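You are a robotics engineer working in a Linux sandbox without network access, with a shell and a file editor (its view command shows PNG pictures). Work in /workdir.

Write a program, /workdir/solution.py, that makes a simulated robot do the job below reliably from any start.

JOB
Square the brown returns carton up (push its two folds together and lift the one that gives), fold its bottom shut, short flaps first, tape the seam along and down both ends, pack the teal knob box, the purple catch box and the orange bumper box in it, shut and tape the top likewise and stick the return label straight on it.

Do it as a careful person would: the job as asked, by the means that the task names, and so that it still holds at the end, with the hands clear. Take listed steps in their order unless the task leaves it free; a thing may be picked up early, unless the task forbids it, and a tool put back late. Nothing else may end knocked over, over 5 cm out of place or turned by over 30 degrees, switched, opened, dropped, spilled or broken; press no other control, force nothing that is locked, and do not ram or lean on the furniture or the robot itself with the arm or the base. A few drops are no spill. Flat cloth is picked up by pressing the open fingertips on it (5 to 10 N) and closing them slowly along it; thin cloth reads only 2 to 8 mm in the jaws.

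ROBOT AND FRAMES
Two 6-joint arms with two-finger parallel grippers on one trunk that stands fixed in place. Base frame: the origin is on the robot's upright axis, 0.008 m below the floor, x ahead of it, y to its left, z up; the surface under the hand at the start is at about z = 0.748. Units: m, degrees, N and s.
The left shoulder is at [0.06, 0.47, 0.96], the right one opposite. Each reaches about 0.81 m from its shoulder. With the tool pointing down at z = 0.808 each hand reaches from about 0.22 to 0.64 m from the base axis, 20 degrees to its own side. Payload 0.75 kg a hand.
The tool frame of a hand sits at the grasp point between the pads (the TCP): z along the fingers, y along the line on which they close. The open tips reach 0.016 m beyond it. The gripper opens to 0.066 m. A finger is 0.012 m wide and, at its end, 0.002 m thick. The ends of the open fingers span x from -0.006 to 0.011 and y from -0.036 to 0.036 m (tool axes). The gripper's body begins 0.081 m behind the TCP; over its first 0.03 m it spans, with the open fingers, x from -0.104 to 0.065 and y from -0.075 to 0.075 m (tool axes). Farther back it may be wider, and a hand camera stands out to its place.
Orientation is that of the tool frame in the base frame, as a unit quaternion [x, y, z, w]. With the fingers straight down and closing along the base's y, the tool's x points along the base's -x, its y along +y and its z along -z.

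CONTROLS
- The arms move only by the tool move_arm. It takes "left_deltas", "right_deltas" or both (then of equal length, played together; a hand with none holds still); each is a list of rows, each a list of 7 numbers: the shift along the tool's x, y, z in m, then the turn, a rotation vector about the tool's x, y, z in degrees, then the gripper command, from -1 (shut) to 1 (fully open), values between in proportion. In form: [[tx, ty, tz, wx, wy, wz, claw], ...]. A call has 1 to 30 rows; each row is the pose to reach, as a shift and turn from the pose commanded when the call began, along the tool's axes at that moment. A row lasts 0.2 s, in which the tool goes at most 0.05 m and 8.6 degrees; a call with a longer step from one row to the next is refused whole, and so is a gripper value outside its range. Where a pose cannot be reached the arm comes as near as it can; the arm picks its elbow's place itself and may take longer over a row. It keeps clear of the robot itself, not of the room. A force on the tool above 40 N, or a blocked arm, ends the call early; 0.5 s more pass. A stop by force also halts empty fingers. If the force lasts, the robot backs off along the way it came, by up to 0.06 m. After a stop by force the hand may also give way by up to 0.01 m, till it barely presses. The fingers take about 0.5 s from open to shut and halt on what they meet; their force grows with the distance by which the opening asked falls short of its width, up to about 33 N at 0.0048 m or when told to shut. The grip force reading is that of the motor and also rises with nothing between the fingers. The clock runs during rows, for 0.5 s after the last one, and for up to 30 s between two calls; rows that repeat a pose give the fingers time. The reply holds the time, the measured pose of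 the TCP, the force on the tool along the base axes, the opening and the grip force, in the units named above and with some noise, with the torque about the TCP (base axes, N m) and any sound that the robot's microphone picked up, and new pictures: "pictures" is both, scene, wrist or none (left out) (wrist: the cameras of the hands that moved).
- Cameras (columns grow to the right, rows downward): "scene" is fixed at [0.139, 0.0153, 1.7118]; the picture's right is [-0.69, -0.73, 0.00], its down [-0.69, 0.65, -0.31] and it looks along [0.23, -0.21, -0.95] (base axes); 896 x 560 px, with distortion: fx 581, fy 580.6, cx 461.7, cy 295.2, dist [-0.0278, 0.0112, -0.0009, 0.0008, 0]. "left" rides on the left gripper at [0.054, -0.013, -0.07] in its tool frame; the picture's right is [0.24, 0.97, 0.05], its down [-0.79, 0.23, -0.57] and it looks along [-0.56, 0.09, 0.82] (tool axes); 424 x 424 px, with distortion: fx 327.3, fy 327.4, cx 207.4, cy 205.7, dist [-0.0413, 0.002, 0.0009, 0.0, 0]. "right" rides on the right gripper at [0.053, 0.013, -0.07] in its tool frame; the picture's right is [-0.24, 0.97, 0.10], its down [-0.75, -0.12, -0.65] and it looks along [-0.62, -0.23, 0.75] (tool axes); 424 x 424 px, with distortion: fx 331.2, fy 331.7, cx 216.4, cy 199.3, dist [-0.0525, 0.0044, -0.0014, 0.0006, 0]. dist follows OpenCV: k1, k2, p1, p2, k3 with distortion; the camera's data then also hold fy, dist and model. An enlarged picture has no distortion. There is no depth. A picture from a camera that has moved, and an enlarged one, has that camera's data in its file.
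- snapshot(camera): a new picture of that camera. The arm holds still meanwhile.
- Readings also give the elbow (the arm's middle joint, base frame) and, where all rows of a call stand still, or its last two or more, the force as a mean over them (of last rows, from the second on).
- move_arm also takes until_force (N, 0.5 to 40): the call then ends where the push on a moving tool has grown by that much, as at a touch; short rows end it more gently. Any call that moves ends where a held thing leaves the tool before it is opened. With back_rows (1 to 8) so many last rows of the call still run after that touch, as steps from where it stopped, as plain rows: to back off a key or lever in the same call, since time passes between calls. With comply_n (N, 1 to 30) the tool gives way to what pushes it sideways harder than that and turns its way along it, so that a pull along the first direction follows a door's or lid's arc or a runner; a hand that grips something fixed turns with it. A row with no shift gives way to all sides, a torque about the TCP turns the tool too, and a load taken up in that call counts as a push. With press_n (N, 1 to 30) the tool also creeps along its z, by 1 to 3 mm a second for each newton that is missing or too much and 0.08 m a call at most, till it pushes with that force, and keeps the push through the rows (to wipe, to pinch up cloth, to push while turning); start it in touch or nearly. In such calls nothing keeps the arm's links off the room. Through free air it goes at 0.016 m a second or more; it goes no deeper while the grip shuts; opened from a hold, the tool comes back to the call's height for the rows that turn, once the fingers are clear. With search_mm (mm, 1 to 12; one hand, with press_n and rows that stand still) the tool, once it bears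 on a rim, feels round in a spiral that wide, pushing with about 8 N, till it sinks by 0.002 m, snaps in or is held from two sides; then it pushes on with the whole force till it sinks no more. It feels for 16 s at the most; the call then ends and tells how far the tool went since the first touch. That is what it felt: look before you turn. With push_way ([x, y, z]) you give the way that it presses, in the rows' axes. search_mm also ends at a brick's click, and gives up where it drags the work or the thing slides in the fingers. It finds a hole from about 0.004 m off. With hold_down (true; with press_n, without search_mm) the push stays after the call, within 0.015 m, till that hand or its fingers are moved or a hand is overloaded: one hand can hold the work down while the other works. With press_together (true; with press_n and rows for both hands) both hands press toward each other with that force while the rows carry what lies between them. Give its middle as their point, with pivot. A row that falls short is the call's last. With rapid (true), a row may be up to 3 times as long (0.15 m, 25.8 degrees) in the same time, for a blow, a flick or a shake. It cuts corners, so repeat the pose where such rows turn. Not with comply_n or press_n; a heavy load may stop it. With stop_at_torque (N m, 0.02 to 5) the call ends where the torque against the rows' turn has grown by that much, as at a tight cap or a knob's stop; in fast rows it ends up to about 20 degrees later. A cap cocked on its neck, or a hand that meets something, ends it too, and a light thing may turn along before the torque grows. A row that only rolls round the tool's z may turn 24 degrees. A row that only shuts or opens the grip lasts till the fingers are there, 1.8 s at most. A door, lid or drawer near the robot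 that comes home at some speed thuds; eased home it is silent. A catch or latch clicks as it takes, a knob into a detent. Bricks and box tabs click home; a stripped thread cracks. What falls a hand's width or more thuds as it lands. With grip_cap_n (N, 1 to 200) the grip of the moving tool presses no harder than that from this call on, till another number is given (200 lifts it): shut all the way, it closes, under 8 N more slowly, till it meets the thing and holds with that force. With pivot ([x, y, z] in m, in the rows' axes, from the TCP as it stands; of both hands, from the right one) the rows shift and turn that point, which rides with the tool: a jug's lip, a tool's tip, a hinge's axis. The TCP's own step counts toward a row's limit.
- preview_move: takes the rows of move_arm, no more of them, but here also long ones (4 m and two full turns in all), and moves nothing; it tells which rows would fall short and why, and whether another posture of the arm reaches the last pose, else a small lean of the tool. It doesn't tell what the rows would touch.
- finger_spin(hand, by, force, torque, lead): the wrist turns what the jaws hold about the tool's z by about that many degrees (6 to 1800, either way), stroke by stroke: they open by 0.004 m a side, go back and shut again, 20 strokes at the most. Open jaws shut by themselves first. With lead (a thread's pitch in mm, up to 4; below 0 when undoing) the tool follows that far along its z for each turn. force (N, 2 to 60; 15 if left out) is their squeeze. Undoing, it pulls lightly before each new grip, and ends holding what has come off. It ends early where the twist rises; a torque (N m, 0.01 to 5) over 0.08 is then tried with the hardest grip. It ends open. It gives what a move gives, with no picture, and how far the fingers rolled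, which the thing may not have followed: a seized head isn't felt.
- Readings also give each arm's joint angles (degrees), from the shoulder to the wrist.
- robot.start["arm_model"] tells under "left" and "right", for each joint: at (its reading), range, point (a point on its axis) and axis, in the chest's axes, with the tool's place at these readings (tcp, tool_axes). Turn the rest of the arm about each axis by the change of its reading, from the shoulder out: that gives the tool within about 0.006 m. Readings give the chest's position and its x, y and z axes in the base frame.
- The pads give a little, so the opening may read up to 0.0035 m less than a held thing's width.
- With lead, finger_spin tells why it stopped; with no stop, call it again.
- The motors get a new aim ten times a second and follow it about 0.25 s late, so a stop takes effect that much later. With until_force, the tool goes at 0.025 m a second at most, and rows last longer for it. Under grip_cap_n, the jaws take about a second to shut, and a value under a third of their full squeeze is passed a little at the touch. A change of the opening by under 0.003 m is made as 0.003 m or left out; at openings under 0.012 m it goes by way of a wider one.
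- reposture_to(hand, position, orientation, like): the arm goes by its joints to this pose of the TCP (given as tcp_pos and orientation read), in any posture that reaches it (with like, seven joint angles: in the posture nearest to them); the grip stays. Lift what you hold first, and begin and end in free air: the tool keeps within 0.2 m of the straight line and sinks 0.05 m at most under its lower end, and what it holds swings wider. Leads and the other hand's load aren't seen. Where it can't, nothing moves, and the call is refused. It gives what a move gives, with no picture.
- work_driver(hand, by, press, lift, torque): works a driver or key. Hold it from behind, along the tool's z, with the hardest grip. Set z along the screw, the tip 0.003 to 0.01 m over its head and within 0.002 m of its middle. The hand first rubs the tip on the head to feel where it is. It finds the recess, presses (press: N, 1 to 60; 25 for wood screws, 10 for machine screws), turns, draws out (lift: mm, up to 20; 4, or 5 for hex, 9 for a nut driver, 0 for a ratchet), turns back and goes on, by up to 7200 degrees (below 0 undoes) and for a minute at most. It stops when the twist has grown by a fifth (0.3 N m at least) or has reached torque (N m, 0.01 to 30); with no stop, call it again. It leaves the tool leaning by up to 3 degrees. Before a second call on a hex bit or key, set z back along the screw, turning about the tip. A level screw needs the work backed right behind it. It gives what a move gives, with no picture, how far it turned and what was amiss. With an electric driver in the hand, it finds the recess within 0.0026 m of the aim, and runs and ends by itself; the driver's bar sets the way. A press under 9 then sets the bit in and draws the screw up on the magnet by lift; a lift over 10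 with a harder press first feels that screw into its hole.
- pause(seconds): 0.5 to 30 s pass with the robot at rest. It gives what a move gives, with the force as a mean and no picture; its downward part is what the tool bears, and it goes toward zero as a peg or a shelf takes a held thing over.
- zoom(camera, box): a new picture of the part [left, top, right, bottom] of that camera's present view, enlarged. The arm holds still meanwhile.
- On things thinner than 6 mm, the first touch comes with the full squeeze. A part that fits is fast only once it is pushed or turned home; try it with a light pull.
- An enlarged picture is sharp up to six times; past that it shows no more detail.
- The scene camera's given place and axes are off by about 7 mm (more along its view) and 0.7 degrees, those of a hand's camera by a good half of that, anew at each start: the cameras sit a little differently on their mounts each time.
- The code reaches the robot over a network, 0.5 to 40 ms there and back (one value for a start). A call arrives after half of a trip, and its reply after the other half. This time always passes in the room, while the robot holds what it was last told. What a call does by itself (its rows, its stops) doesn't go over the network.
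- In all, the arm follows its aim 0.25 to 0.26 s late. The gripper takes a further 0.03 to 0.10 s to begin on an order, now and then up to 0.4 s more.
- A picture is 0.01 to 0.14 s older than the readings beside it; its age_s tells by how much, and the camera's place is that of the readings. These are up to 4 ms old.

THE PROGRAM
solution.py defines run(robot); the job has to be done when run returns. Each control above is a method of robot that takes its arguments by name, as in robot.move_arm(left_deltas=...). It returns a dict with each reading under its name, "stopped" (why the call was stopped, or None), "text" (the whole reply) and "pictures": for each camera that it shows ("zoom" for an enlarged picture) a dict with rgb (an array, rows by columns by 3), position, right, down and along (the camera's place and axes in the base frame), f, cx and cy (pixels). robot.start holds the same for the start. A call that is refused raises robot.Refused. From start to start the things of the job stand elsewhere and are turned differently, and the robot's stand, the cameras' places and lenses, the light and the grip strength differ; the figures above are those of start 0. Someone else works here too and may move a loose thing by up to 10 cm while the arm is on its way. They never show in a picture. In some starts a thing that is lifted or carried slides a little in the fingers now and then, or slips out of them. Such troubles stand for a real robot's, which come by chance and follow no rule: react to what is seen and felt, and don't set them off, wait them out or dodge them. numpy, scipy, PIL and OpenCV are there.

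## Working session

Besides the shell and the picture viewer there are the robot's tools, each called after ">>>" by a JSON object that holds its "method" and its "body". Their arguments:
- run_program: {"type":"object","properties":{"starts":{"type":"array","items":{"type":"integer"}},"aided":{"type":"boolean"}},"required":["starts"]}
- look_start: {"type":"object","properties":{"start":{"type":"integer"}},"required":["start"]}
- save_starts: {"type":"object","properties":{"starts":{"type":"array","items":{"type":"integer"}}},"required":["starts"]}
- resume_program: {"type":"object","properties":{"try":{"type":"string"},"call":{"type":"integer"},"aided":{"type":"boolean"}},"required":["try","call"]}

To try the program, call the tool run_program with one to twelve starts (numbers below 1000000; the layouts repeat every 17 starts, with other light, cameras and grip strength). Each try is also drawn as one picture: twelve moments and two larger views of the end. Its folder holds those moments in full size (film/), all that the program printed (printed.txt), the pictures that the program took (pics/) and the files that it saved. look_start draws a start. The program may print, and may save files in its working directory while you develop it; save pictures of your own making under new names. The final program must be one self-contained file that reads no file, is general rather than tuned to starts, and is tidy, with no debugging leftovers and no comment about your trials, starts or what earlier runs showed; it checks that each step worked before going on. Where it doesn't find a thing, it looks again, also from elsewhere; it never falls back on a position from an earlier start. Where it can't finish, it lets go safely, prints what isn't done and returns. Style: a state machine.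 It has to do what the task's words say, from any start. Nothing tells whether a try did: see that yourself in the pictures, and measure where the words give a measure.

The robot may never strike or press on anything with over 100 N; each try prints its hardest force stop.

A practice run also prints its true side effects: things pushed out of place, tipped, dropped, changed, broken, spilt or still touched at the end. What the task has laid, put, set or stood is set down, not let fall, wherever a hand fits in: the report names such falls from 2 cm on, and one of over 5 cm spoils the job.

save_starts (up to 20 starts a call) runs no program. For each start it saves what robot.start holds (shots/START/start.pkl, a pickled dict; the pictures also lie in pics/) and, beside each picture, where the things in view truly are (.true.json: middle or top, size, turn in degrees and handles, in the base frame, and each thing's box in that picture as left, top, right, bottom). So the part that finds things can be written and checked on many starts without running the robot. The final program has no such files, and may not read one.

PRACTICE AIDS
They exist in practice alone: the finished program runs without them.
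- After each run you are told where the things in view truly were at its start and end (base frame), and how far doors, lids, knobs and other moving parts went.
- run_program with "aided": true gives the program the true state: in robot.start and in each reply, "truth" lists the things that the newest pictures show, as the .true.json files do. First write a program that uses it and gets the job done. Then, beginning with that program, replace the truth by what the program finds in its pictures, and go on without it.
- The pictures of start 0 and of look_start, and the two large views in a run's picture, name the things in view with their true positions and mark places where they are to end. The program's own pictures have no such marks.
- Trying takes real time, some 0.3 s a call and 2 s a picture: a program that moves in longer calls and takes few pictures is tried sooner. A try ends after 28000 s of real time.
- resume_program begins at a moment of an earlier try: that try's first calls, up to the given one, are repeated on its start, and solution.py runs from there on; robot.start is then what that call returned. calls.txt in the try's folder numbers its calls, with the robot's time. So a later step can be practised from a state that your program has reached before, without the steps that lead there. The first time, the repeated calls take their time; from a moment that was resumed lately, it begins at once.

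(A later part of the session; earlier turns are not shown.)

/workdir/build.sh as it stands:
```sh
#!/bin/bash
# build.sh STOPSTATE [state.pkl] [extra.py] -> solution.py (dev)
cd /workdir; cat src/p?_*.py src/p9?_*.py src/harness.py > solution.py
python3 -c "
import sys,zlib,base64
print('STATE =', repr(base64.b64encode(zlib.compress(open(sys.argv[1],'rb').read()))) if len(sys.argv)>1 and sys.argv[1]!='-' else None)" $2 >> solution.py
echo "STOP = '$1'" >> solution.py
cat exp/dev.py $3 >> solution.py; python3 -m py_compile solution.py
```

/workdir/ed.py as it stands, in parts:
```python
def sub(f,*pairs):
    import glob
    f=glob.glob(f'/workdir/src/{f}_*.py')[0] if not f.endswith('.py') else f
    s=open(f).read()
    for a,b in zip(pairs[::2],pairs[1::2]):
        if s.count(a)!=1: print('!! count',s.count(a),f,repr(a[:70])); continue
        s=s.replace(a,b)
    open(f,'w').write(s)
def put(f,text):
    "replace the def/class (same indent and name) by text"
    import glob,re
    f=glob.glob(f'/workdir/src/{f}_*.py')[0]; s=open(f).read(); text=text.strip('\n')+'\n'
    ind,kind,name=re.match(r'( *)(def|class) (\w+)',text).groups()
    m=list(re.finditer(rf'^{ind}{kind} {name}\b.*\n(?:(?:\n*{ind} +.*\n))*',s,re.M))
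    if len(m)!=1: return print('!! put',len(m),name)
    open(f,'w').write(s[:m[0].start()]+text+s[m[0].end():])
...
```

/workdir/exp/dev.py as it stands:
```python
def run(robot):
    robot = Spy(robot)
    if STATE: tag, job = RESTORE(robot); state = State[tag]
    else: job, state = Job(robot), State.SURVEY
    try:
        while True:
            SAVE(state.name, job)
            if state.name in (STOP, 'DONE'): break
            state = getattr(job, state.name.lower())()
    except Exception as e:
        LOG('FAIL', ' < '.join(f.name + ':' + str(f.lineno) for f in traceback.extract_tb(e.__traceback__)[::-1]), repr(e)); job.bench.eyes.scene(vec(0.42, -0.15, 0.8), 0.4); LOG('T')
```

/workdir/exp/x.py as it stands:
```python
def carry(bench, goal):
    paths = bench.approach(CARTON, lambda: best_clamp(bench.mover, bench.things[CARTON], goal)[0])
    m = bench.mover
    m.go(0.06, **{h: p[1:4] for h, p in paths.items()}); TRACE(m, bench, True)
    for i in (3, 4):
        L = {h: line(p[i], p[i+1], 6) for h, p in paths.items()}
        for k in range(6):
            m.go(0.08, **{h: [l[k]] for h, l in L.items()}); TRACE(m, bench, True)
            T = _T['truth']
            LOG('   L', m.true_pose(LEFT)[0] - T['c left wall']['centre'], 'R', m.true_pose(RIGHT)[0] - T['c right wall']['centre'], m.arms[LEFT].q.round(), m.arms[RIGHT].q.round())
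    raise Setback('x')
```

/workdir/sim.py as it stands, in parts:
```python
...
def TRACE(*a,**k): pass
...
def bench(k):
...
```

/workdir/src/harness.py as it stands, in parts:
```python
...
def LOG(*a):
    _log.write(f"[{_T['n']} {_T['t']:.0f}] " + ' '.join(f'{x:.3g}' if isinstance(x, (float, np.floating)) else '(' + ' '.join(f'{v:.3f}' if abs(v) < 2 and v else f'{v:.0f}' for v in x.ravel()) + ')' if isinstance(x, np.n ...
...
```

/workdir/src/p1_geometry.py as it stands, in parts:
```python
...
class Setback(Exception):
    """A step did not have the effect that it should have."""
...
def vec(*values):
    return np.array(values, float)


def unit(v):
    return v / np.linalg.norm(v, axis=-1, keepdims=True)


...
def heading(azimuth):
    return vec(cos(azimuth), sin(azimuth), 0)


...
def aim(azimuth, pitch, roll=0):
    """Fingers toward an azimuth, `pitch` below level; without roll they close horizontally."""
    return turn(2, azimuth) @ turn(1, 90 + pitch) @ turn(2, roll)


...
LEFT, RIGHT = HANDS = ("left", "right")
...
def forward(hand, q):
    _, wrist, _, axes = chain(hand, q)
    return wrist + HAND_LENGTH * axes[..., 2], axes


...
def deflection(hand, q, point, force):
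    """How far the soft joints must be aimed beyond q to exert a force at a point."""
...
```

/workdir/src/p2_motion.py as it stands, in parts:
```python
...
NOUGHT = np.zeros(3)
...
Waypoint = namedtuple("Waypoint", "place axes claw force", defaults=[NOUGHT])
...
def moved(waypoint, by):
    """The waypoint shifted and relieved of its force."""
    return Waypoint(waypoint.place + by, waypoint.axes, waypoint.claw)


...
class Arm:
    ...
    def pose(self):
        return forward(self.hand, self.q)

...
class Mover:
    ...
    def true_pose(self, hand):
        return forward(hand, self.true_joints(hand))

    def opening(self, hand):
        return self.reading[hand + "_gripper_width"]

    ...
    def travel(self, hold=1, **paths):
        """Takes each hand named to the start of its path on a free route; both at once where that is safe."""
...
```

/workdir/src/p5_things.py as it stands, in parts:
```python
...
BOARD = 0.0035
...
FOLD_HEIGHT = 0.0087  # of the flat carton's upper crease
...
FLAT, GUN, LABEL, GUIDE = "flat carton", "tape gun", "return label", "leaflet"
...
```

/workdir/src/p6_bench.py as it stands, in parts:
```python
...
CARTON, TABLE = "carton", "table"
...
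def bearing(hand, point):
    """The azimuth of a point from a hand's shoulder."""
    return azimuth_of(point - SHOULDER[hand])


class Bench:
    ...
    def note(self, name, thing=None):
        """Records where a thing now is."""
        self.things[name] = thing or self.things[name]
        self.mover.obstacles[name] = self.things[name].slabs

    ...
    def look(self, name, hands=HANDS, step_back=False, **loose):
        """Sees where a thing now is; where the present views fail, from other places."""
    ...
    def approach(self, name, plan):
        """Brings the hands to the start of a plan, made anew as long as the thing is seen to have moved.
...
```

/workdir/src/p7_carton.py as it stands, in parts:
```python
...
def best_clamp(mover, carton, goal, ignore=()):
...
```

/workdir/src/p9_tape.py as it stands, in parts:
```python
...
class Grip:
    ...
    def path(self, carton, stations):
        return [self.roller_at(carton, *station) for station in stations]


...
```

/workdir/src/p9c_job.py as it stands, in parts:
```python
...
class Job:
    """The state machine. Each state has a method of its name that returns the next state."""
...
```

>>> {"method": "resume_program", "body": {"try": "051_start0", "call": 63, "aided": true}}

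```text
start 0: the program ran to its end; ended at 152 s after 31 calls; force stops 0; side effects: none; picture: runs/058_start0/film.png
truly, at the start (base frame, m): brown returns carton middle [0.357, -0.201, 0.75], turned -76.0 degrees; teal knob box middle [0.276, 0.021, 0.766], turned 25.0 degrees; brown returns carton inside top [0.313, -0.212, 0.826], turned -76.0 degrees; purple catch box middle [0.389, 0.064, 0.765], turned 85.0 degrees; orange bumper box middle [0.256, 0.129, 0.763], turned 48.0 degrees; return label middle [0.53, 0.081, 0.823], turned -108.0 degrees; door panel middle [0.395, 0.228, 0.763], turned 4.0 degrees; door panel middle [0.26, 0.218, 0.763], turned 4.0 degrees; label feeder middle [0.554, 0.073, 0.785], turned -108.0 degrees; brown returns carton front bottom flap middle [0.27, -0.223, 0.75], turned to 0.0 degrees (shut 90.0, open 0.0); brown returns carton left bottom flap middle [0.266, -0.188, 0.756], turned to 0.0 degrees (shut 90.0, open 0.0); brown returns carton left wall middle [0.348, -0.167, 0.756], turned to 2.0 degrees (shut 90.0, open 0.0); brown returns carton back wall middle [0.393, -0.346, 0.759], turned to 178.0 degrees (shut 90.0, open 0.0); brown returns carton back bottom flap middle [0.307, -0.368, 0.759], turned to 0.0 degrees (shut 90.0, open 0.0); brown returns carton left top flap middle [0.43, -0.146, 0.756], turned to 0.0 degrees (shut 90.0, open 0.0); brown returns carton front top flap middle [0.443, -0.179, 0.75], turned to 0.0 degrees (shut 90.0, open 0.0)
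truly, at the end (base frame, m): brown returns carton middle [0.373, -0.173, 0.75], turned -75.0 degrees; teal knob box middle [0.276, 0.021, 0.766], turned 25.0 degrees; purple catch box middle [0.389, 0.064, 0.765], turned 85.0 degrees; orange bumper box middle [0.256, 0.129, 0.763], turned 48.0 degrees; return label middle [0.53, 0.081, 0.823], turned -108.0 degrees; brown returns carton back wall middle [0.377, -0.186, 0.903], turned to 95.3 degrees (shut 90.0, open 0.0); brown returns carton left wall middle [0.345, -0.071, 0.826], turned to 84.7 degrees (shut 90.0, open 0.0); brown returns carton right wall middle [0.405, -0.287, 0.826], turned to 84.7 degrees (shut 90.0, open 0.0); brown returns carton back bottom flap middle [0.291, -0.209, 0.903], turned to 0.2 degrees (shut 90.0, open 0.0); brown returns carton left bottom flap middle [0.264, -0.094, 0.826], turned to 0.0 degrees (shut 90.0, open 0.0); brown returns carton right bottom flap middle [0.323, -0.31, 0.826], turned to -0.0 degrees (shut 90.0, open 0.0); brown returns carton left top flap middle [0.427, -0.049, 0.826], turned to 0.0 degrees (shut 90.0, open 0.0); brown returns carton back top flap middle [0.463, -0.162, 0.903], turned to 0.0 degrees (shut 90.0, open 0.0); brown returns carton right top flap middle [0.487, -0.264, 0.826], turned to 0.2 degrees (shut 90.0, open 0.0); brown returns carton front bottom flap middle [0.288, -0.196, 0.75], turned to 0.8 degrees (shut 90.0, open 0.0); brown returns carton front top flap middle [0.459, -0.149, 0.75], turned to 1.0 degrees (shut 90.0, open 0.0)
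truly, parts that move: brown returns carton front bottom flap turns from 90 (shut) to 0 (open) degrees: 0 at the start, 0 to 0.8 on the way, 0.8 at the end; brown returns carton left bottom flap turns from 90 (shut) to 0 (open) degrees: 0 at the start, 0 to 0 on the way, 0 at the end; brown returns carton left wall turns from 90 (shut) to 0 (open) degrees: 2 at the start, 2 to 92.8 on the way, 84.7 at the end; brown returns carton back wall turns from 90 (shut) to 0 (open) degrees: 178 at the start, 87.2 to 178 on the way, 95.3 at the end; brown returns carton back bottom flap turns from 90 (shut) to 0 (open) degrees: 0 at the start, 0 to 0.2 on the way, 0.2 at the end; brown returns carton left top flap turns from 90 (shut) to 0 (open) degrees: 0 at the start, 0 to 0 on the way, 0 at the end; brown returns carton front top flap turns from 90 (shut) to 0 (open) degrees: 0 at the start, 0 to 1 on the way, 1 at the end; brown returns carton right bottom flap turns from 90 (shut) to 0 (open) degrees: 0 at the start, 0 to 0 on the way, -0 at the end
```

```bash
cd /workdir && ./L
```

```text
## runs/058_start0
[63 131] ==== STATE STAND_UP
[63 131] spot (0.376 -0.186 -40 0.749)
[67 136] carton (0.353 -0.199 -78 0.749 93 0 0 0 0) 0.427 0.427 | LW=93 RW=93 [0.354, -0.196, 0.75] y-78.0 t0
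[69 140] T err [2, 0, 0] [-2, 0, 2] | LW=78 RW=78 [0.347, -0.172, 0.752] y-78.0 t0
[71 142] T err [-1, 0, -1] [-4, 0, -1] | LW=79 RW=79 [0.346, -0.172, 0.764] y-78.0 t1
[71 142]    L (-0.000 -0.005 0.024) R (0.002 -0.010 0.029) (-57 40 105 29 -46 74) (-2 16 127 66 64 -69)
[73 142] T err [-1, 0, 0] [-3, 1, 1] | LW=80 RW=80 [0.347, -0.173, 0.778] y-77.0 t1
[73 142]    L (-0.001 -0.004 0.024) R (0.002 -0.009 0.029) (-57 38 106 29 -46 73) (-2 14 127 65 65 -66)
[75 143] T err [-2, 0, -1] [-3, 1, 0] | LW=80 RW=80 [0.347, -0.174, 0.791] y-77.0 t1
[75 143]    L (-0.001 -0.004 0.023) R (0.002 -0.010 0.028) (-57 36 106 29 -45 72) (-2 12 126 64 66 -64)
[77 144] T err [-2, 0, -2] [-2, 1, 1] | LW=80 RW=80 [0.348, -0.175, 0.804] y-77.0 t1
[77 144]    L (-0.001 -0.004 0.023) R (0.002 -0.009 0.028) (-57 34 106 30 -44 71) (-2 10 126 63 67 -61)
[79 145] T err [-2, -1, -3] [-1, 1, 2] | LW=80 RW=80 [0.348, -0.176, 0.818] y-77.0 t1
[79 145]    L (-0.000 -0.004 0.024) R (0.002 -0.009 0.028) (-57 33 106 30 -44 70) (-2 8 125 62 69 -59)
[81 146] T err [-1, 0, -2] [-2, 1, 2] | LW=81 RW=81 [0.349, -0.177, 0.832] y-77.0 t1
[81 146]    L (-0.001 -0.004 0.023) R (0.001 -0.009 0.028) (-57 31 106 31 -43 69) (-2 6 124 61 70 -56)
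[83 147] T err [-3, -2, 2] [-1, 0, 2] | LW=84 RW=84 [0.353, -0.18, 0.837] y-76.0 t1
[83 147]    L (-0.001 -0.002 0.024) R (0.002 -0.008 0.029) (-57 31 106 31 -45 70) (-2 6 123 61 70 -55)
[85 148] T err [-3, -1, -3] [-1, 1, 4] | LW=83 RW=83 [0.356, -0.179, 0.839] y-76.0 t1
[85 148]    L (-0.001 -0.002 0.024) R (0.002 -0.008 0.029) (-56 32 106 31 -46 70) (-2 6 122 60 70 -54)
[87 149] T err [-5, -1, -5] [-2, 2, 1] | LW=84 RW=84 [0.359, -0.179, 0.839] y-76.0 t1
[87 149]    L (-0.002 -0.001 0.024) R (0.002 -0.007 0.030) (-55 32 106 31 -48 70) (-2 7 121 60 71 -53)
[89 150] T err [-4, -1, -3] [-2, 1, 1] | LW=87 RW=87 [0.365, -0.181, 0.843] y-76.0 t1
[89 150]    L (-0.002 -0.001 0.023) R (0.001 -0.006 0.029) (-55 32 106 31 -50 70) (-1.000 7 120 60 71 -52)
[91 151] T err [-8, -5, 0] [-10, 14, 1] | LW=85 RW=85 [0.373, -0.173, 0.75] y-75.0 t0
[91 151]    L (-0.008 -0.009 0.125) R (-0.016 0.001 0.126) (-54 33 106 31 -51 70) (-1.000 7 119 60 71 -51)
[93 152] T err [-11, -7, 1] [-9, 14, 0] | LW=85 RW=85 [0.373, -0.173, 0.75] y-75.0 t0
[93 152]    L (-0.007 -0.009 0.128) R (-0.012 0.003 0.128) (-54 33 105 31 -53 70) (-1.000 7 118 60 71 -51)
[93 152] FAIL carry:2070 < set_up:1901 < stand_up:1929 < run:2057 Setback('x')
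[94 152] T | LW=85 RW=85 [0.373, -0.173, 0.75] y-75.0 t0
```

```bash
cd /workdir && ls -d runs/02[3-5]* runs/04[01]* && python3 - <<'E'
from ed import *
put('p7','''def carry(bench, goal):
    """Takes the carton between both hands and sets it down as `goal` stands."""
    mover = bench.mover
    paths = bench.approach(CARTON, lambda: best_clamp(mover, bench.things[CARTON], goal)[0])

    def go(speed, start, end=None):
        mover.go(speed, **{hand: path[start:end] for hand, path in paths.items()})

    go(0.08, 1, 2)
    go(0.04, 2, 4)
    for start, end in ((4, 5), (5, 6), (6, 10), (10, 14), (14, -4)):
        go(0.08, start, end)
        TRACE(mover, bench, True)
        if np.linalg.norm(mover.lag(LEFT) - mover.lag(RIGHT)) > 0.1:
            raise Setback("the carton has slipped out of the hands")
    go(0.05, -4, -3)
    TRACE(mover, bench, True)
    go(0.06, -3)
    bench.note(CARTON, goal)
    return bench.look(CARTON, step_back=True)
''')
sub('p7','''if np.linalg.norm(mover.lag(LEFT) - mover.lag(RIGHT)) > 0.1:''','''if sum(mover.overshoot(hand) for hand in HANDS) > 0.012:''')
sub('p2','''    def opening(self, hand):''','''    def overshoot(self, hand):
        """How far a hand has got beyond its waypoint, in the direction in which it presses."""
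        arm = self.arms[hand]
        return (self.true_pose(hand)[0] - arm.pose[0]) @ unit(arm.force)

    def opening(self, hand):''')
E
./build.sh FOLD_SHORT -
```

```text
runs/023_start2
runs/024_start2
runs/025_start2
runs/040_start2
runs/041_start2
```

>>> {"method": "run_program", "body": {"starts": [17,1,4,7], "aided": true}}

```text
start 17: the program ran to its end; ended at 143 s after 74 calls; force stops 0; side effects: none; picture: runs/059_start17/film.png
truly, at the start (base frame, m): brown returns carton middle [0.357, -0.201, 0.75], turned -76.0 degrees; teal knob box middle [0.276, 0.021, 0.766], turned 25.0 degrees; brown returns carton inside top [0.313, -0.212, 0.826], turned -76.0 degrees; purple catch box middle [0.389, 0.064, 0.765], turned 85.0 degrees; orange bumper box middle [0.256, 0.129, 0.763], turned 48.0 degrees; return label middle [0.53, 0.081, 0.823], turned -108.0 degrees; brown returns carton back wall middle [0.393, -0.346, 0.759], turned to 178.0 degrees (shut 90.0, open 0.0); brown returns carton back top flap middle [0.479, -0.325, 0.759], turned to 0.0 degrees (shut 90.0, open 0.0); brown returns carton back bottom flap middle [0.307, -0.368, 0.759], turned to 0.0 degrees (shut 90.0, open 0.0); red tape gun middle [0.535, -0.559, 0.777], turned 21.0 degrees; carton leaflet middle [0.675, -0.238, 0.88], turned -84.0 degrees; brown returns carton front top flap middle [0.443, -0.179, 0.75], turned to 0.0 degrees (shut 90.0, open 0.0); door panel middle [0.26, 0.218, 0.763], turned 4.0 degrees; brown returns carton left wall middle [0.348, -0.167, 0.756], turned to 2.0 degrees (shut 90.0, open 0.0); brown returns carton left bottom flap middle [0.266, -0.188, 0.756], turned to 0.0 degrees (shut 90.0, open 0.0); brown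 returns carton front bottom flap middle [0.27, -0.223, 0.75], turned to 0.0 degrees (shut 90.0, open 0.0)
truly, at the end (base frame, m): brown returns carton middle [0.379, -0.156, 0.75], turned -76.0 degrees; teal knob box middle [0.276, 0.021, 0.766], turned 25.0 degrees; purple catch box middle [0.389, 0.064, 0.765], turned 85.0 degrees; orange bumper box middle [0.256, 0.129, 0.763], turned 48.0 degrees; return label middle [0.53, 0.081, 0.823], turned -108.0 degrees; brown returns carton back wall middle [0.381, -0.165, 0.903], turned to 93.6 degrees (shut 90.0, open 0.0); brown returns carton left wall middle [0.353, -0.052, 0.827], turned to 86.4 degrees (shut 90.0, open 0.0); brown returns carton right wall middle [0.407, -0.269, 0.826], turned to 86.4 degrees (shut 90.0, open 0.0); brown returns carton back bottom flap middle [0.295, -0.186, 0.903], turned to 0.3 degrees (shut 90.0, open 0.0); brown returns carton left bottom flap middle [0.271, -0.072, 0.827], turned to 0.0 degrees (shut 90.0, open 0.0); brown returns carton right bottom flap middle [0.324, -0.289, 0.827], turned to -0.0 degrees (shut 90.0, open 0.0); brown returns carton back top flap middle [0.468, -0.143, 0.903], turned to 0.1 degrees (shut 90.0, open 0.0); brown returns carton left top flap middle [0.436, -0.031, 0.826], turned to 0.0 degrees (shut 90.0, open 0.0); brown returns carton right top flap middle [0.489, -0.248, 0.826], turned to 0.0 degrees (shut 90.0, open 0.0); brown returns carton front bottom flap middle [0.292, -0.177, 0.751], turned to 1.1 degrees (shut 90.0, open 0.0); brown returns carton front top flap middle [0.465, -0.134, 0.75], turned to 0.5 degrees (shut 90.0, open 0.0)
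truly, parts that move: brown returns carton back wall turns from 90 (shut) to 0 (open) degrees: 178 at the start, 45 to 178 on the way, 93.6 at the end; brown returns carton back top flap turns from 90 (shut) to 0 (open) degrees: 0 at the start, 0 to 0.1 on the way, 0.1 at the end; brown returns carton back bottom flap turns from 90 (shut) to 0 (open) degrees: 0 at the start, 0 to 0.3 on the way, 0.3 at the end; brown returns carton front top flap turns from 90 (shut) to 0 (open) degrees: 0 at the start, 0 to 0.5 on the way, 0.5 at the end; brown returns carton left wall turns from 90 (shut) to 0 (open) degrees: 2 at the start, 2 to 135 on the way, 86.4 at the end; brown returns carton left bottom flap turns from 90 (shut) to 0 (open) degrees: 0 at the start, 0 to 0 on the way, 0 at the end; brown returns carton front bottom flap turns from 90 (shut) to 0 (open) degrees: 0 at the start, 0 to 1.1 on the way, 1.1 at the end; brown returns carton left top flap turns from 90 (shut) to 0 (open) degrees: 0 at the start, 0 to 0 on the way, 0 at the end

start 1: the program ran to its end; ended at 187 s after 92 calls; force stops 0; side effects: none; picture: runs/059_start1/film.png
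truly, at the start (base frame, m): brown returns carton middle [0.461, -0.157, 0.735], turned -94.0 degrees; teal knob box middle [0.489, 0.078, 0.751], turned -168.0 degrees; brown returns carton inside top [0.416, -0.154, 0.811], turned -94.0 degrees; purple catch box middle [0.43, 0.146, 0.75], turned -5.0 degrees; orange bumper box middle [0.489, -0.01, 0.748], turned -168.0 degrees; return label middle [0.6, 0.065, 0.808], turned -94.0 degrees; brown returns carton front bottom flap middle [0.372, -0.152, 0.735], turned to 0.0 degrees (shut 90.0, open 0.0); brown returns carton left bottom flap middle [0.378, -0.117, 0.741], turned to 0.0 degrees (shut 90.0, open 0.0); brown returns carton back bottom flap middle [0.363, -0.301, 0.744], turned to 0.0 degrees (shut 90.0, open 0.0); brown returns carton left wall middle [0.463, -0.122, 0.741], turned to 2.0 degrees (shut 90.0, open 0.0); brown returns carton back wall middle [0.452, -0.307, 0.744], turned to 178.0 degrees (shut 90.0, open 0.0); brown returns carton front top flap middle [0.55, -0.163, 0.735], turned to 0.0 degrees (shut 90.0, open 0.0); brown returns carton left top flap middle [0.548, -0.127, 0.741], turned to 0.0 degrees (shut 90.0, open 0.0); brown returns carton back top flap middle [0.54, -0.312, 0.744], turned to 0.0 degrees (shut 90.0, open 0.0); door panel middle [0.401, 0.247, 0.748], turned -4.0 degrees; red tape gun middle [0.453, -0.522, 0.762], turned 0.0 degrees
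truly, at the end (base frame, m): brown returns carton middle [0.362, -0.17, 0.735], turned -106.0 degrees; teal knob box middle [0.489, 0.078, 0.751], turned -168.0 degrees; purple catch box middle [0.43, 0.146, 0.75], turned -5.0 degrees; orange bumper box middle [0.398, 0.041, 0.748], turned -168.0 degrees; return label middle [0.6, 0.065, 0.808], turned -94.0 degrees; brown returns carton back top flap middle [0.443, -0.212, 0.887], turned to 0.2 degrees (shut 90.0, open 0.0); brown returns carton back wall middle [0.358, -0.187, 0.887], turned to 96.9 degrees (shut 90.0, open 0.0); brown returns carton left wall middle [0.391, -0.071, 0.811], turned to 83.1 degrees (shut 90.0, open 0.0); brown returns carton right top flap middle [0.411, -0.31, 0.811], turned to -0.0 degrees (shut 90.0, open 0.0); brown returns carton right wall middle [0.329, -0.286, 0.811], turned to 83.1 degrees (shut 90.0, open 0.0); brown returns carton left bottom flap middle [0.309, -0.048, 0.811], turned to 0.0 degrees (shut 90.0, open 0.0); brown returns carton left top flap middle [0.472, -0.095, 0.811], turned to 0.3 degrees (shut 90.0, open 0.0); brown returns carton back bottom flap middle [0.272, -0.163, 0.887], turned to 0.1 degrees (shut 90.0, open 0.0); brown returns carton right bottom flap middle [0.248, -0.263, 0.811], turned to 0.1 degrees (shut 90.0, open 0.0); brown returns carton front top flap middle [0.448, -0.195, 0.735], turned to 0.9 degrees (shut 90.0, open 0.0); brown returns carton front bottom flap middle [0.277, -0.146, 0.735], turned to 1.2 degrees (shut 90.0, open 0.0)
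truly, parts that move: brown returns carton front bottom flap turns from 90 (shut) to 0 (open) degrees: 0 at the start, 0 to 2 on the way, 1.2 at the end; brown returns carton left bottom flap turns from 90 (shut) to 0 (open) degrees: 0 at the start, 0 to 0 on the way, 0 at the end; brown returns carton back bottom flap turns from 90 (shut) to 0 (open) degrees: 0 at the start, 0 to 0.1 on the way, 0.1 at the end; brown returns carton left wall turns from 90 (shut) to 0 (open) degrees: 2 at the start, 2 to 135 on the way, 83.1 at the end; brown returns carton back wall turns from 90 (shut) to 0 (open) degrees: 178 at the start, 45 to 178 on the way, 96.9 at the end; brown returns carton front top flap turns from 90 (shut) to 0 (open) degrees: 0 at the start, 0 to 0.9 on the way, 0.9 at the end; brown returns carton left top flap turns from 90 (shut) to 0 (open) degrees: 0 at the start, 0 to 0.3 on the way, 0.3 at the end; brown returns carton back top flap turns from 90 (shut) to 0 (open) degrees: 0 at the start, 0 to 0.2 on the way, 0.2 at the end

start 4: the program ran to its end; ended at 140 s after 68 calls; force stops 0; side effects: w carton is still touched; w carton left is still touched; picture: runs/059_start4/film.png
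truly, at the start (base frame, m): brown returns carton middle [0.31, -0.05, 0.745], turned -73.0 degrees; teal knob box middle [0.284, 0.172, 0.763], turned 9.0 degrees; brown returns carton inside top [0.268, -0.064, 0.822], turned -73.0 degrees; purple catch box middle [0.388, 0.172, 0.762], turned 98.0 degrees; orange bumper box middle [0.332, 0.28, 0.76], turned -87.0 degrees; return label middle [0.512, 0.198, 0.819], turned -79.0 degrees; brown returns carton left wall middle [0.3, -0.017, 0.752], turned to 2.0 degrees (shut 90.0, open 0.0); brown returns carton left top flap middle [0.381, 0.009, 0.752], turned to 0.0 degrees (shut 90.0, open 0.0); brown returns carton front top flap middle [0.395, -0.023, 0.745], turned to 0.0 degrees (shut 90.0, open 0.0); brown returns carton back wall middle [0.355, -0.193, 0.754], turned to 178.0 degrees (shut 90.0, open 0.0); brown returns carton left bottom flap middle [0.219, -0.042, 0.752], turned to 0.0 degrees (shut 90.0, open 0.0); brown returns carton front bottom flap middle [0.226, -0.077, 0.745], turned to 0.0 degrees (shut 90.0, open 0.0); brown returns carton back top flap middle [0.44, -0.166, 0.754], turned to 0.0 degrees (shut 90.0, open 0.0); brown returns carton back bottom flap middle [0.271, -0.22, 0.754], turned to 0.0 degrees (shut 90.0, open 0.0); label feeder middle [0.537, 0.203, 0.781], turned -79.0 degrees; door panel middle [0.284, 0.373, 0.758], turned -9.0 degrees
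truly, at the end (base frame, m): brown returns carton middle [0.34, -0.011, 0.746], turned -64.0 degrees; teal knob box middle [0.284, 0.189, 0.763], turned 9.0 degrees; brown returns carton inside top [0.3, -0.031, 0.823], turned -64.0 degrees; purple catch box middle [0.402, 0.234, 0.762], turned 38.0 degrees; orange bumper box middle [0.332, 0.28, 0.76], turned -87.0 degrees; return label middle [0.512, 0.198, 0.819], turned -79.0 degrees; brown returns carton left wall middle [0.325, 0.021, 0.753], turned to 2.0 degrees (shut 90.0, open 0.0); brown returns carton right wall middle [0.421, -0.177, 0.747], turned to 2.0 degrees (shut 90.0, open 0.0); brown returns carton left bottom flap middle [0.248, -0.016, 0.753], turned to 0.0 degrees (shut 90.0, open 0.0); brown returns carton right bottom flap middle [0.345, -0.214, 0.747], turned to -0.0 degrees (shut 90.0, open 0.0); brown returns carton back wall middle [0.406, -0.145, 0.754], turned to 178.0 degrees (shut 90.0, open 0.0); brown returns carton right top flap middle [0.497, -0.14, 0.747], turned to -0.0 degrees (shut 90.0, open 0.0); brown returns carton front bottom flap middle [0.26, -0.05, 0.746], turned to 0.0 degrees (shut 90.0, open 0.0); brown returns carton left top flap middle [0.401, 0.058, 0.753], turned to 0.0 degrees (shut 90.0, open 0.0); red tape gun middle [0.383, -0.411, 0.772], turned 35.0 degrees; brown returns carton back bottom flap middle [0.326, -0.184, 0.754], turned to 0.0 degrees (shut 90.0, open 0.0)
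truly, parts that move: brown returns carton left wall turns from 90 (shut) to 0 (open) degrees: 2 at the start, 2 to 2.1 on the way, 2 at the end; brown returns carton left top flap turns from 90 (shut) to 0 (open) degrees: 0 at the start, 0 to 0 on the way, 0 at the end; brown returns carton front top flap turns from 90 (shut) to 0 (open) degrees: 0 at the start, 0 to 0 on the way, 0 at the end; brown returns carton back wall turns from 90 (shut) to 0 (open) degrees: 178 at the start, 177.9 to 178 on the way, 178 at the end; brown returns carton left bottom flap turns from 90 (shut) to 0 (open) degrees: 0 at the start, 0 to 0 on the way, 0 at the end; brown returns carton front bottom flap turns from 90 (shut) to 0 (open) degrees: 0 at the start, 0 to 0 on the way, 0 at the end; brown returns carton back top flap turns from 90 (shut) to 0 (open) degrees: 0 at the start, 0 to 0 on the way, 0 at the end; brown returns carton back bottom flap turns from 90 (shut) to 0 (open) degrees: 0 at the start, 0 to 0 on the way, 0 at the end

start 7: the program ran to its end; ended at 145 s after 66 calls; force stops 0; side effects: w carton is still touched; w carton right is still touched; picture: runs/059_start7/film.png
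truly, at the start (base frame, m): brown returns carton middle [0.413, -0.122, 0.738], turned -74.0 degrees; teal knob box middle [0.402, 0.063, 0.754], turned 118.0 degrees; brown returns carton inside top [0.371, -0.135, 0.815], turned -74.0 degrees; purple catch box middle [0.505, 0.095, 0.753], turned -105.0 degrees; orange bumper box middle [0.451, 0.188, 0.751], turned -95.0 degrees; return label middle [0.665, 0.141, 0.812], turned -98.0 degrees; brown returns carton left bottom flap middle [0.322, -0.113, 0.745], turned to 0.0 degrees (shut 90.0, open 0.0); brown returns carton front bottom flap middle [0.328, -0.148, 0.738], turned to 0.0 degrees (shut 90.0, open 0.0); brown returns carton left wall middle [0.403, -0.089, 0.745], turned to 2.0 degrees (shut 90.0, open 0.0); door panel middle [0.425, 0.292, 0.752], turned -2.0 degrees; brown returns carton back bottom flap middle [0.371, -0.291, 0.747], turned to 0.0 degrees (shut 90.0, open 0.0); brown returns carton left top flap middle [0.485, -0.065, 0.745], turned to 0.0 degrees (shut 90.0, open 0.0); brown returns carton back wall middle [0.456, -0.266, 0.747], turned to 178.0 degrees (shut 90.0, open 0.0); brown returns carton front top flap middle [0.499, -0.097, 0.738], turned to 0.0 degrees (shut 90.0, open 0.0); brown returns carton back top flap middle [0.541, -0.241, 0.747], turned to 0.0 degrees (shut 90.0, open 0.0); door panel middle [0.57, 0.275, 0.752], turned -16.0 degrees
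truly, at the end (base frame, m): brown returns carton middle [0.447, -0.058, 0.739], turned -72.0 degrees; teal knob box middle [0.54, 0.199, 0.754], turned 178.0 degrees; brown returns carton inside top [0.404, -0.072, 0.815], turned -72.0 degrees; purple catch box middle [0.578, 0.123, 0.753], turned -15.0 degrees; orange bumper box middle [0.451, 0.188, 0.751], turned -95.0 degrees; return label middle [0.665, 0.141, 0.812], turned -98.0 degrees; brown returns carton left wall middle [0.436, -0.025, 0.745], turned to 2.0 degrees (shut 90.0, open 0.0); brown returns carton right wall middle [0.504, -0.234, 0.74], turned to 2.0 degrees (shut 90.0, open 0.0); brown returns carton right top flap middle [0.584, -0.208, 0.74], turned to -0.0 degrees (shut 90.0, open 0.0); brown returns carton left bottom flap middle [0.355, -0.051, 0.745], turned to 0.0 degrees (shut 90.0, open 0.0); brown returns carton back wall middle [0.493, -0.201, 0.747], turned to 178.0 degrees (shut 90.0, open 0.0); brown returns carton left top flap middle [0.517, 0.001, 0.745], turned to 0.0 degrees (shut 90.0, open 0.0); brown returns carton right bottom flap middle [0.423, -0.26, 0.74], turned to -0.0 degrees (shut 90.0, open 0.0); brown returns carton back top flap middle [0.577, -0.174, 0.747], turned to 0.0 degrees (shut 90.0, open 0.0); red tape gun middle [0.49, -0.476, 0.765], turned 43.0 degrees; brown returns carton front bottom flap middle [0.362, -0.085, 0.739], turned to 0.0 degrees (shut 90.0, open 0.0)
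truly, parts that move: brown returns carton left bottom flap turns from 90 (shut) to 0 (open) degrees: 0 at the start, 0 to 0 on the way, 0 at the end; brown returns carton front bottom flap turns from 90 (shut) to 0 (open) degrees: 0 at the start, 0 to 0 on the way, 0 at the end; brown returns carton left wall turns from 90 (shut) to 0 (open) degrees: 2 at the start, 2 to 2 on the way, 2 at the end; brown returns carton back bottom flap turns from 90 (shut) to 0 (open) degrees: 0 at the start, 0 to 0 on the way, 0 at the end; brown returns carton left top flap turns from 90 (shut) to 0 (open) degrees: 0 at the start, 0 to 0 on the way, 0 at the end; brown returns carton back wall turns from 90 (shut) to 0 (open) degrees: 178 at the start, 178 to 178 on the way, 178 at the end; brown returns carton front top flap turns from 90 (shut) to 0 (open) degrees: 0 at the start, 0 to 0 on the way, 0 at the end; brown returns carton back top flap turns from 90 (shut) to 0 (open) degrees: 0 at the start, 0 to 0 on the way, 0 at the end
```

```bash
cd /workdir && W=170 ./L MAKE_ROOM | grep -v "^\[[0-9 ]*\] t err"
```

```text
## runs/059_start1
[28 45] ==== STATE MAKE_ROOM
[28 45] drag (-0.026 -0.015)
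[28 45] shift orange bumper box (-0.090 0.045 0 0 0) 0.603 (('right', (0, 55, 0)), np.float64(0.6033750617010776))
[31 74] find orange bumper box (0.488 -0.013 11 0.736 0.985) 0.749 | [0.489, -0.01, 0.748] -168.0
[37 86] T err [0, 3, 0] [2, 6, 15] | LW=2 [0.461, -0.157, 0.735] y-94.0 t0
[43 98] find flat carton (0.460 -0.162 -94 0.736 1.000) 0.337 | [0.461, -0.157, 0.735] -94.0
[44 104] ==== STATE OPEN_UP
[48 110] find flat carton (0.436 -0.176 -95 0.736 1.000) 0.322 | [0.437, -0.172, 0.735] -94.0
[51 114] T err [3, 3, -1] [0, 1, 0] | LW=2 RW=2 [0.437, -0.172, 0.735] y-95.0 t0
[53 116] T err [7, 1, 1] [-6, 1, 0] | LW=3 RW=3 [0.439, -0.174, 0.735] y-96.0 t0
[56 119] T err [4, -1, 0] [-5, 1, 1] | LW=19 RW=19 [0.438, -0.175, 0.735] y-95.0 t0
[62 127] T err [1, 2, 0] [4, -14, -3] | LW=82 RW=82 [0.438, -0.181, 0.735] y-94.0 t0
[65 132] T err [0, 2, 0] [1, -3, -1] | LW=86 RW=86 [0.437, -0.181, 0.735] y-94.0 t1
[69 136] T err [0, 2, 0] [-4, 3, -4] | LW=118 RW=118 [0.436, -0.178, 0.735] y-95.0 t0
[72 138] T err [0, 2, 0] [-1, 2, 2] | LW=135 RW=135 [0.44, -0.17, 0.735] y-95.0 t0
[79 169] carton (0.434 -0.174 -96 0.736 93 0 0 0 0) 0.389 0.388 | RW=93 [0.437, -0.172, 0.735] y-96.0 t0
[79 169] ==== STATE SQUARE
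[79 169] ==== STATE STAND_UP
[79 169] spot (0.387 -0.176 -40 0.736)
[83 177] carton (0.434 -0.174 -96 0.736 93 0 0 0 0) 0.392 0.392 | LW=93 RW=93 [0.437, -0.172, 0.735] y-96.0 t0
[87 183] T err [-3, -1, -1] [-3, -1, -1] | LW=81 RW=81 [0.436, -0.154, 0.817] y-96.0 t0
[89 185] T err [1, 1, -2] [-3, 2, 0] | LW=89 RW=89 [0.389, -0.172, 0.836] y-96.0 t0
[91 187] T err [-26, -15, 0] [-9, 12, 2] | LW=83 RW=83 [0.362, -0.17, 0.735] y-106.0 t0
[91 187] FAIL carry:1478 < set_up:1917 < stand_up:1945 < run:2073 Setback('the carton has slipped out of the hands')
[92 187] T | LW=83 RW=83 [0.362, -0.17, 0.735] y-106.0 t0
## runs/059_start17
[28 44] ==== STATE MAKE_ROOM
[28 44] drag (0 0)
[28 44] ==== STATE OPEN_UP
[32 71] find flat carton (0.357 -0.204 -76 0.748 1.000) 0.425 | [0.357, -0.201, 0.75] -76.0
[35 74] T err [0, 3, -2] [0, 2, -3] | LW=2 RW=2 [0.356, -0.201, 0.75] y-76.0 t0
[37 76] T err [4, -2, 0] [-7, -3, -3] | LW=2 RW=2 [0.359, -0.203, 0.751] y-76.0 t1
[40 79] T err [4, -4, 1] [-4, -1, 4] | LW=21 RW=21 [0.36, -0.204, 0.751] y-76.0 t1
[46 87] T err [2, 2, -2] [3, -9, -1] | LW=82 RW=82 [0.359, -0.206, 0.75] y-77.0 t0
[49 92] T err [0, -1, 0] [1, 2, 0] | LW=86 RW=86 [0.359, -0.206, 0.75] y-77.0 t0
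[53 96] T err [0, -1, 0] [-3, 5, -2] | LW=118 RW=118 [0.355, -0.205, 0.75] y-77.0 t0
[56 99] T err [0, -1, 0] [0, 5, 4] | LW=135 RW=135 [0.354, -0.196, 0.75] y-77.0 t0
[63 129] carton (0.354 -0.199 -78 0.748 93 0 0 0 0) 0.453 0.454 | LW=93 RW=93 [0.354, -0.196, 0.75] y-77.0 t0
[63 129] ==== STATE SQUARE
[63 129] ==== STATE STAND_UP
[63 129] spot (0.376 -0.186 -40 0.748)
[67 136] carton (0.354 -0.199 -78 0.748 93 0 0 0 0) 0.425 0.425 | LW=93 RW=93 [0.354, -0.196, 0.75] y-77.0 t0
[71 142] T err [-2, 0, -1] [-2, 3, 0] | LW=82 RW=82 [0.349, -0.176, 0.832] y-77.0 t1
[72 143]   !! {'heard': 'thud'}
[73 143] T err [-9, -5, 0] [-9, 15, 0] | LW=86 RW=86 [0.379, -0.156, 0.75] y-76.0 t1
[73 143] FAIL carry:1478 < set_up:1917 < stand_up:1945 < run:2073 Setback('the carton has slipped out of the hands')
[74 143] T | LW=86 RW=86 [0.379, -0.156, 0.75] y-76.0 t0
## runs/059_start4
[28 45] ==== STATE MAKE_ROOM
[28 45] drag (0.032 0.038)
[28 45] shift teal knob box (-0.000 0.015 0 0 0) 0.764 (('left', (0, 90, 0)), 1)
[31 70] find teal knob box (0.284 0.175 10 0.743 1.050) 0.677 | [0.284, 0.172, 0.763] 9.0
[37 80] T err [-1, 1, -1] [0, 1, -1] | LW=2 [0.31, -0.05, 0.745] y-73.0 t0
[40 88] shift purple catch box (0.015 0.060 -60 0 0) 0.519 (('left', (0, 70, 0)), np.float64(0.5187264178519159))
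[43 96] find purple catch box (0.388 0.177 99 0.743 1.062) 0.696 | [0.388, 0.172, 0.762] 98.0
[49 109] T err [0, 2, 0] [0, 1, -1] | LW=2 [0.31, -0.05, 0.745] y-73.0 t0
[55 120] find flat carton (0.315 -0.047 -72 0.743 1.000) 0.393 | [0.31, -0.05, 0.745] -73.0
[57 128] ==== STATE OPEN_UP
[61 132] find flat carton (0.345 -0.007 -71 0.743 1.000) 0.397 | [0.342, -0.01, 0.745] -71.0
[64 136] T err [-1, 3, 0] [-3, 0, -3] | LW=2 RW=2 [0.341, -0.01, 0.745] y-71.0 t0
[66 138] T err [-10, -9, 3] [-6, -2, -3] | LW=2 RW=2 [0.341, -0.01, 0.746] y-64.0 t1
[67 140]   !! {'stopped': 'stopped in row 3 (right hand): the arm was blocked; the commanded pose is now the measured one', 'stopped in row 3 (right hand)': 'the arm was 
[67 140] FAIL play:368 < go:394 < pop_open:1383 < open_up:1936 < run:2073 Setback('the move was stopped: stopped in row 3 (right hand): the arm was blocked; the commanded
[68 140] T | LW=2 RW=2 [0.34, -0.011, 0.746] y-64.0 t1
## runs/059_start7
[28 45] ==== STATE MAKE_ROOM
[28 45] drag (0.024 0.066)
[28 45] shift teal knob box (0.135 0.135 60 0 0) 0.676 (('left', (180, 90, 0)), np.float64(0.9560013534345758))
[31 73] find teal knob box (0.397 0.064 118 0.738 0.986) 0.728 | [0.402, 0.063, 0.754] 118.0
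[37 85] T err [-1, 1, -4] [0, 0, 0] | LW=2 [0.413, -0.122, 0.738] y-74.0 t0
[40 93] shift purple catch box (0.075 0.030 90 0 0) 0.446 (('left', (180, 55, 0)), np.float64(0.4927856423968419))
[43 101] find purple catch box (0.500 0.096 75 0.738 0.990) 0.731 | [0.505, 0.095, 0.753] -105.0
[49 115] T err [-2, -2, -1] [0, 0, 0] | LW=2 [0.413, -0.122, 0.738] y-74.0 t0
[55 127] find flat carton (0.410 -0.123 -74 0.738 1.000) 0.339 | [0.413, -0.122, 0.738] -74.0
[57 135] ==== STATE OPEN_UP
[61 139] find flat carton (0.436 -0.059 -73 0.738 1.000) 0.395 | [0.44, -0.058, 0.738] -73.0
[64 142] T err [0, 0, -1] [-2, 0, -3] | LW=2 RW=2 [0.44, -0.058, 0.738] y-73.0 t0
[65 145]   !! {'stopped': 'stopped in row 7 (right hand): the arm was blocked (hand on something outside); the commanded pose is now the measured one', 'stopped in row 7 
[65 145] FAIL play:368 < go:394 < pop_open:1383 < open_up:1936 < run:2073 Setback('the move was stopped: stopped in row 7 (right hand): the arm was blocked (hand on somet
[66 145] T | LW=2 RW=2 [0.447, -0.058, 0.739] y-72.0 t0
```

```bash
cd /workdir && cat > exp/x.py <<'E'
def _t(self):
    b, m = self.bench, self.mover
    o, ax = b.things[FLAT].pose
    P = o + ax @ vec(0.15, 0.02, FOLD_HEIGHT + BOARD)
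    az = bearing(RIGHT, P); t = heading(az + 90)
    for pitch, roll, claw in [(90,0,-1),(80,0,-1),(70,0,-1),(60,0,-1),(45,0,-1),(105,0,-1),(115,0,-1),(60,0,1),(60,45,-1),(75,45,-1),(78,90,-1),(68,90,-1),(60,90,-1),(52,90,-1),(42,90,-1),(55,90,1),(70,90,1),(55,-90,-1),(70,-90,-1)]:
        axes = aim(az, pitch, roll)
        w = 0.002 + 0.0165 * (claw + 1)
        low = min((axes @ vec(x, y, 0))[2] for x in (-0.003, 0.009) for y in (-w, w))
        d = Waypoint(P - low * Z, axes, claw, -12 * Z)
        try:
            m.travel(right=[moved(d, 0.03 * Z), d])
            m.go(0.05, 2, right=[moved(d, NOUGHT), d])
            f0 = np.array(m.reading['right_force']); e0 = m.true_pose(RIGHT)[0] - d.place
            k = 1e-3 / ((forward(RIGHT, m.arms[RIGHT].q + deflection(RIGHT, m.arms[RIGHT].q, d.place, t))[0] - d.place) @ t)
            out = []
            for s in (0.016, -0.016):
                m.go(0.04, 3, right=[d._replace(place=d.place + s * t)])
                out.append(round(1000 * (m.true_pose(RIGHT)[0] - d.place) @ t, 1))
            m.go(0.05, right=[d, moved(d, NOUGHT), moved(d, 0.03 * Z)])
            LOG(pitch, roll, claw, 'dz', round(e0[2] * 1000, 1), 'fz', f0[2], 'slid', *out, 'k', k, 'mu>=', k * (16 - (out[0] - out[1]) / 2) / 12)
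        except Setback as e: LOG(pitch, roll, claw, e)
    raise Setback('x')
Job.make_room = _t
E
./build.sh FOLD_SHORT runs/059_start17/state_028.pkl exp/x.py
```

```text
(no output)
```

>>> {"method": "resume_program", "body": {"try": "059_start17", "call": 28}}

```text
start 17: the program ran to its end; ended at 122 s after 46 calls; force stops 0; side effects: none; picture: runs/060_start17/film.png
truly, at the start (base frame, m): brown returns carton middle [0.357, -0.201, 0.75], turned -76.0 degrees; teal knob box middle [0.276, 0.021, 0.766], turned 25.0 degrees; brown returns carton inside top [0.313, -0.212, 0.826], turned -76.0 degrees; purple catch box middle [0.389, 0.064, 0.765], turned 85.0 degrees; orange bumper box middle [0.256, 0.129, 0.763], turned 48.0 degrees; return label middle [0.53, 0.081, 0.823], turned -108.0 degrees; brown returns carton back wall middle [0.393, -0.346, 0.759], turned to 178.0 degrees (shut 90.0, open 0.0); brown returns carton back top flap middle [0.479, -0.325, 0.759], turned to 0.0 degrees (shut 90.0, open 0.0); brown returns carton back bottom flap middle [0.307, -0.368, 0.759], turned to 0.0 degrees (shut 90.0, open 0.0); red tape gun middle [0.535, -0.559, 0.777], turned 21.0 degrees; carton leaflet middle [0.675, -0.238, 0.88], turned -84.0 degrees; brown returns carton front top flap middle [0.443, -0.179, 0.75], turned to 0.0 degrees (shut 90.0, open 0.0); door panel middle [0.26, 0.218, 0.763], turned 4.0 degrees; brown returns carton left wall middle [0.348, -0.167, 0.756], turned to 2.0 degrees (shut 90.0, open 0.0); brown returns carton left bottom flap middle [0.266, -0.188, 0.756], turned to 0.0 degrees (shut 90.0, open 0.0); brown returns carton front bottom flap middle [0.27, -0.223, 0.75], turned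 to 0.0 degrees (shut 90.0, open 0.0)
truly, at the end (base frame, m): brown returns carton middle [0.374, -0.16, 0.75], turned -78.0 degrees; teal knob box middle [0.276, 0.021, 0.766], turned 25.0 degrees; purple catch box middle [0.389, 0.064, 0.765], turned 85.0 degrees; orange bumper box middle [0.256, 0.129, 0.763], turned 48.0 degrees; return label middle [0.53, 0.081, 0.823], turned -108.0 degrees; brown returns carton left wall middle [0.35, -0.055, 0.827], turned to 86.7 degrees (shut 90.0, open 0.0); brown returns carton back wall middle [0.374, -0.169, 0.904], turned to 93.3 degrees (shut 90.0, open 0.0); brown returns carton right wall middle [0.398, -0.274, 0.827], turned to 86.7 degrees (shut 90.0, open 0.0); brown returns carton left bottom flap middle [0.268, -0.073, 0.826], turned to 0.0 degrees (shut 90.0, open 0.0); brown returns carton back bottom flap middle [0.287, -0.187, 0.902], turned to 0.3 degrees (shut 90.0, open 0.0); brown returns carton left top flap middle [0.433, -0.037, 0.828], turned to 0.0 degrees (shut 90.0, open 0.0); brown returns carton right bottom flap middle [0.315, -0.292, 0.826], turned to -0.0 degrees (shut 90.0, open 0.0); brown returns carton back top flap middle [0.461, -0.15, 0.905], turned to 0.1 degrees (shut 90.0, open 0.0); brown returns carton right top flap middle [0.481, -0.255, 0.828], turned to 0.0 degrees (shut 90.0, open 0.0); brown returns carton front bottom flap middle [0.288, -0.179, 0.75], turned to 1.1 degrees (shut 90.0, open 0.0); label feeder middle [0.554, 0.073, 0.785], turned -108.0 degrees
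truly, parts that move: brown returns carton back wall turns from 90 (shut) to 0 (open) degrees: 178 at the start, 45 to 178 on the way, 93.3 at the end; brown returns carton back top flap turns from 90 (shut) to 0 (open) degrees: 0 at the start, 0 to 0.1 on the way, 0.1 at the end; brown returns carton back bottom flap turns from 90 (shut) to 0 (open) degrees: 0 at the start, 0 to 0.3 on the way, 0.3 at the end; brown returns carton front top flap turns from 90 (shut) to 0 (open) degrees: 0 at the start, 0 to 0.2 on the way, 0.2 at the end; brown returns carton left wall turns from 90 (shut) to 0 (open) degrees: 2 at the start, 2 to 135 on the way, 86.7 at the end; brown returns carton left bottom flap turns from 90 (shut) to 0 (open) degrees: 0 at the start, 0 to 0 on the way, 0 at the end; brown returns carton front bottom flap turns from 90 (shut) to 0 (open) degrees: 0 at the start, 0 to 2.4 on the way, 1.1 at the end; brown returns carton left top flap turns from 90 (shut) to 0 (open) degrees: 0 at the start, 0 to 0 on the way, 0 at the end
```

```bash
cd /workdir && ./L
```

```text
## runs/060_start17
[28 44] ==== STATE OPEN_UP
[32 50] find flat carton (0.357 -0.205 -76 0.748 1.000) 0.43
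[35 53] T err [0, 2, -2] [-1, 2, -3]
[37 55] T err [3, -1, 0] [-9, -1, -3]
[38 56] t err [4, -3, 1] [-5, -2, 4]
[40 58] T err [4, -4, 1] [-4, -1, 3]
[41 59] t err [0, -2, -2] [-4, 3, 3]
[42 61] t err [-1, -1, -2] [-4, 4, 1]
[43 63] t err [-2, 0, -2] [-4, 3, -1]
[44 64] t err [-2, 0, -2] [-5, 3, -1]
[46 66] T err [1, 2, -2] [3, -8, 0]
[49 70] T err [0, -1, 0] [0, 4, 0]
[50 72] t err [0, -1, 0] [-2, 7, -1]
[51 73] t err [0, -1, 0] [-3, 5, -3]
[53 74] T err [0, -1, 0] [-4, 4, -3]
[54 76] t err [0, -1, 0] [-5, 5, -3]
[56 77] T err [0, -1, 0] [1, 3, 4]
[63 107] carton (0.357 -0.200 -78 0.748 93 0 0 0 0) 0.441 0.441
[63 107] ==== STATE SQUARE
[63 107] ==== STATE STAND_UP
[63 107] spot (0.376 -0.186 -40 0.748)
[67 114] carton (0.357 -0.201 -78 0.748 93 0 0 0 0) 0.409 0.409
[71 120] T err [-3, 0, 0] [-2, 3, 0]
[73 122] T err [-8, -3, -3] [-9, 15, 1]
[73 122] FAIL carry:1478 < set_up:1917 < stand_up:1945 < run:2073 Setback('the carton has slipped out of the hands')
[74 122] T
```

```bash
cd /workdir && sed -i 's/Job.make_room = _t/Job.open_up = _t/' exp/x.py && ./build.sh FOLD_SHORT runs/059_start17/state_028.pkl exp/x.py
```

```text
(no output)
```

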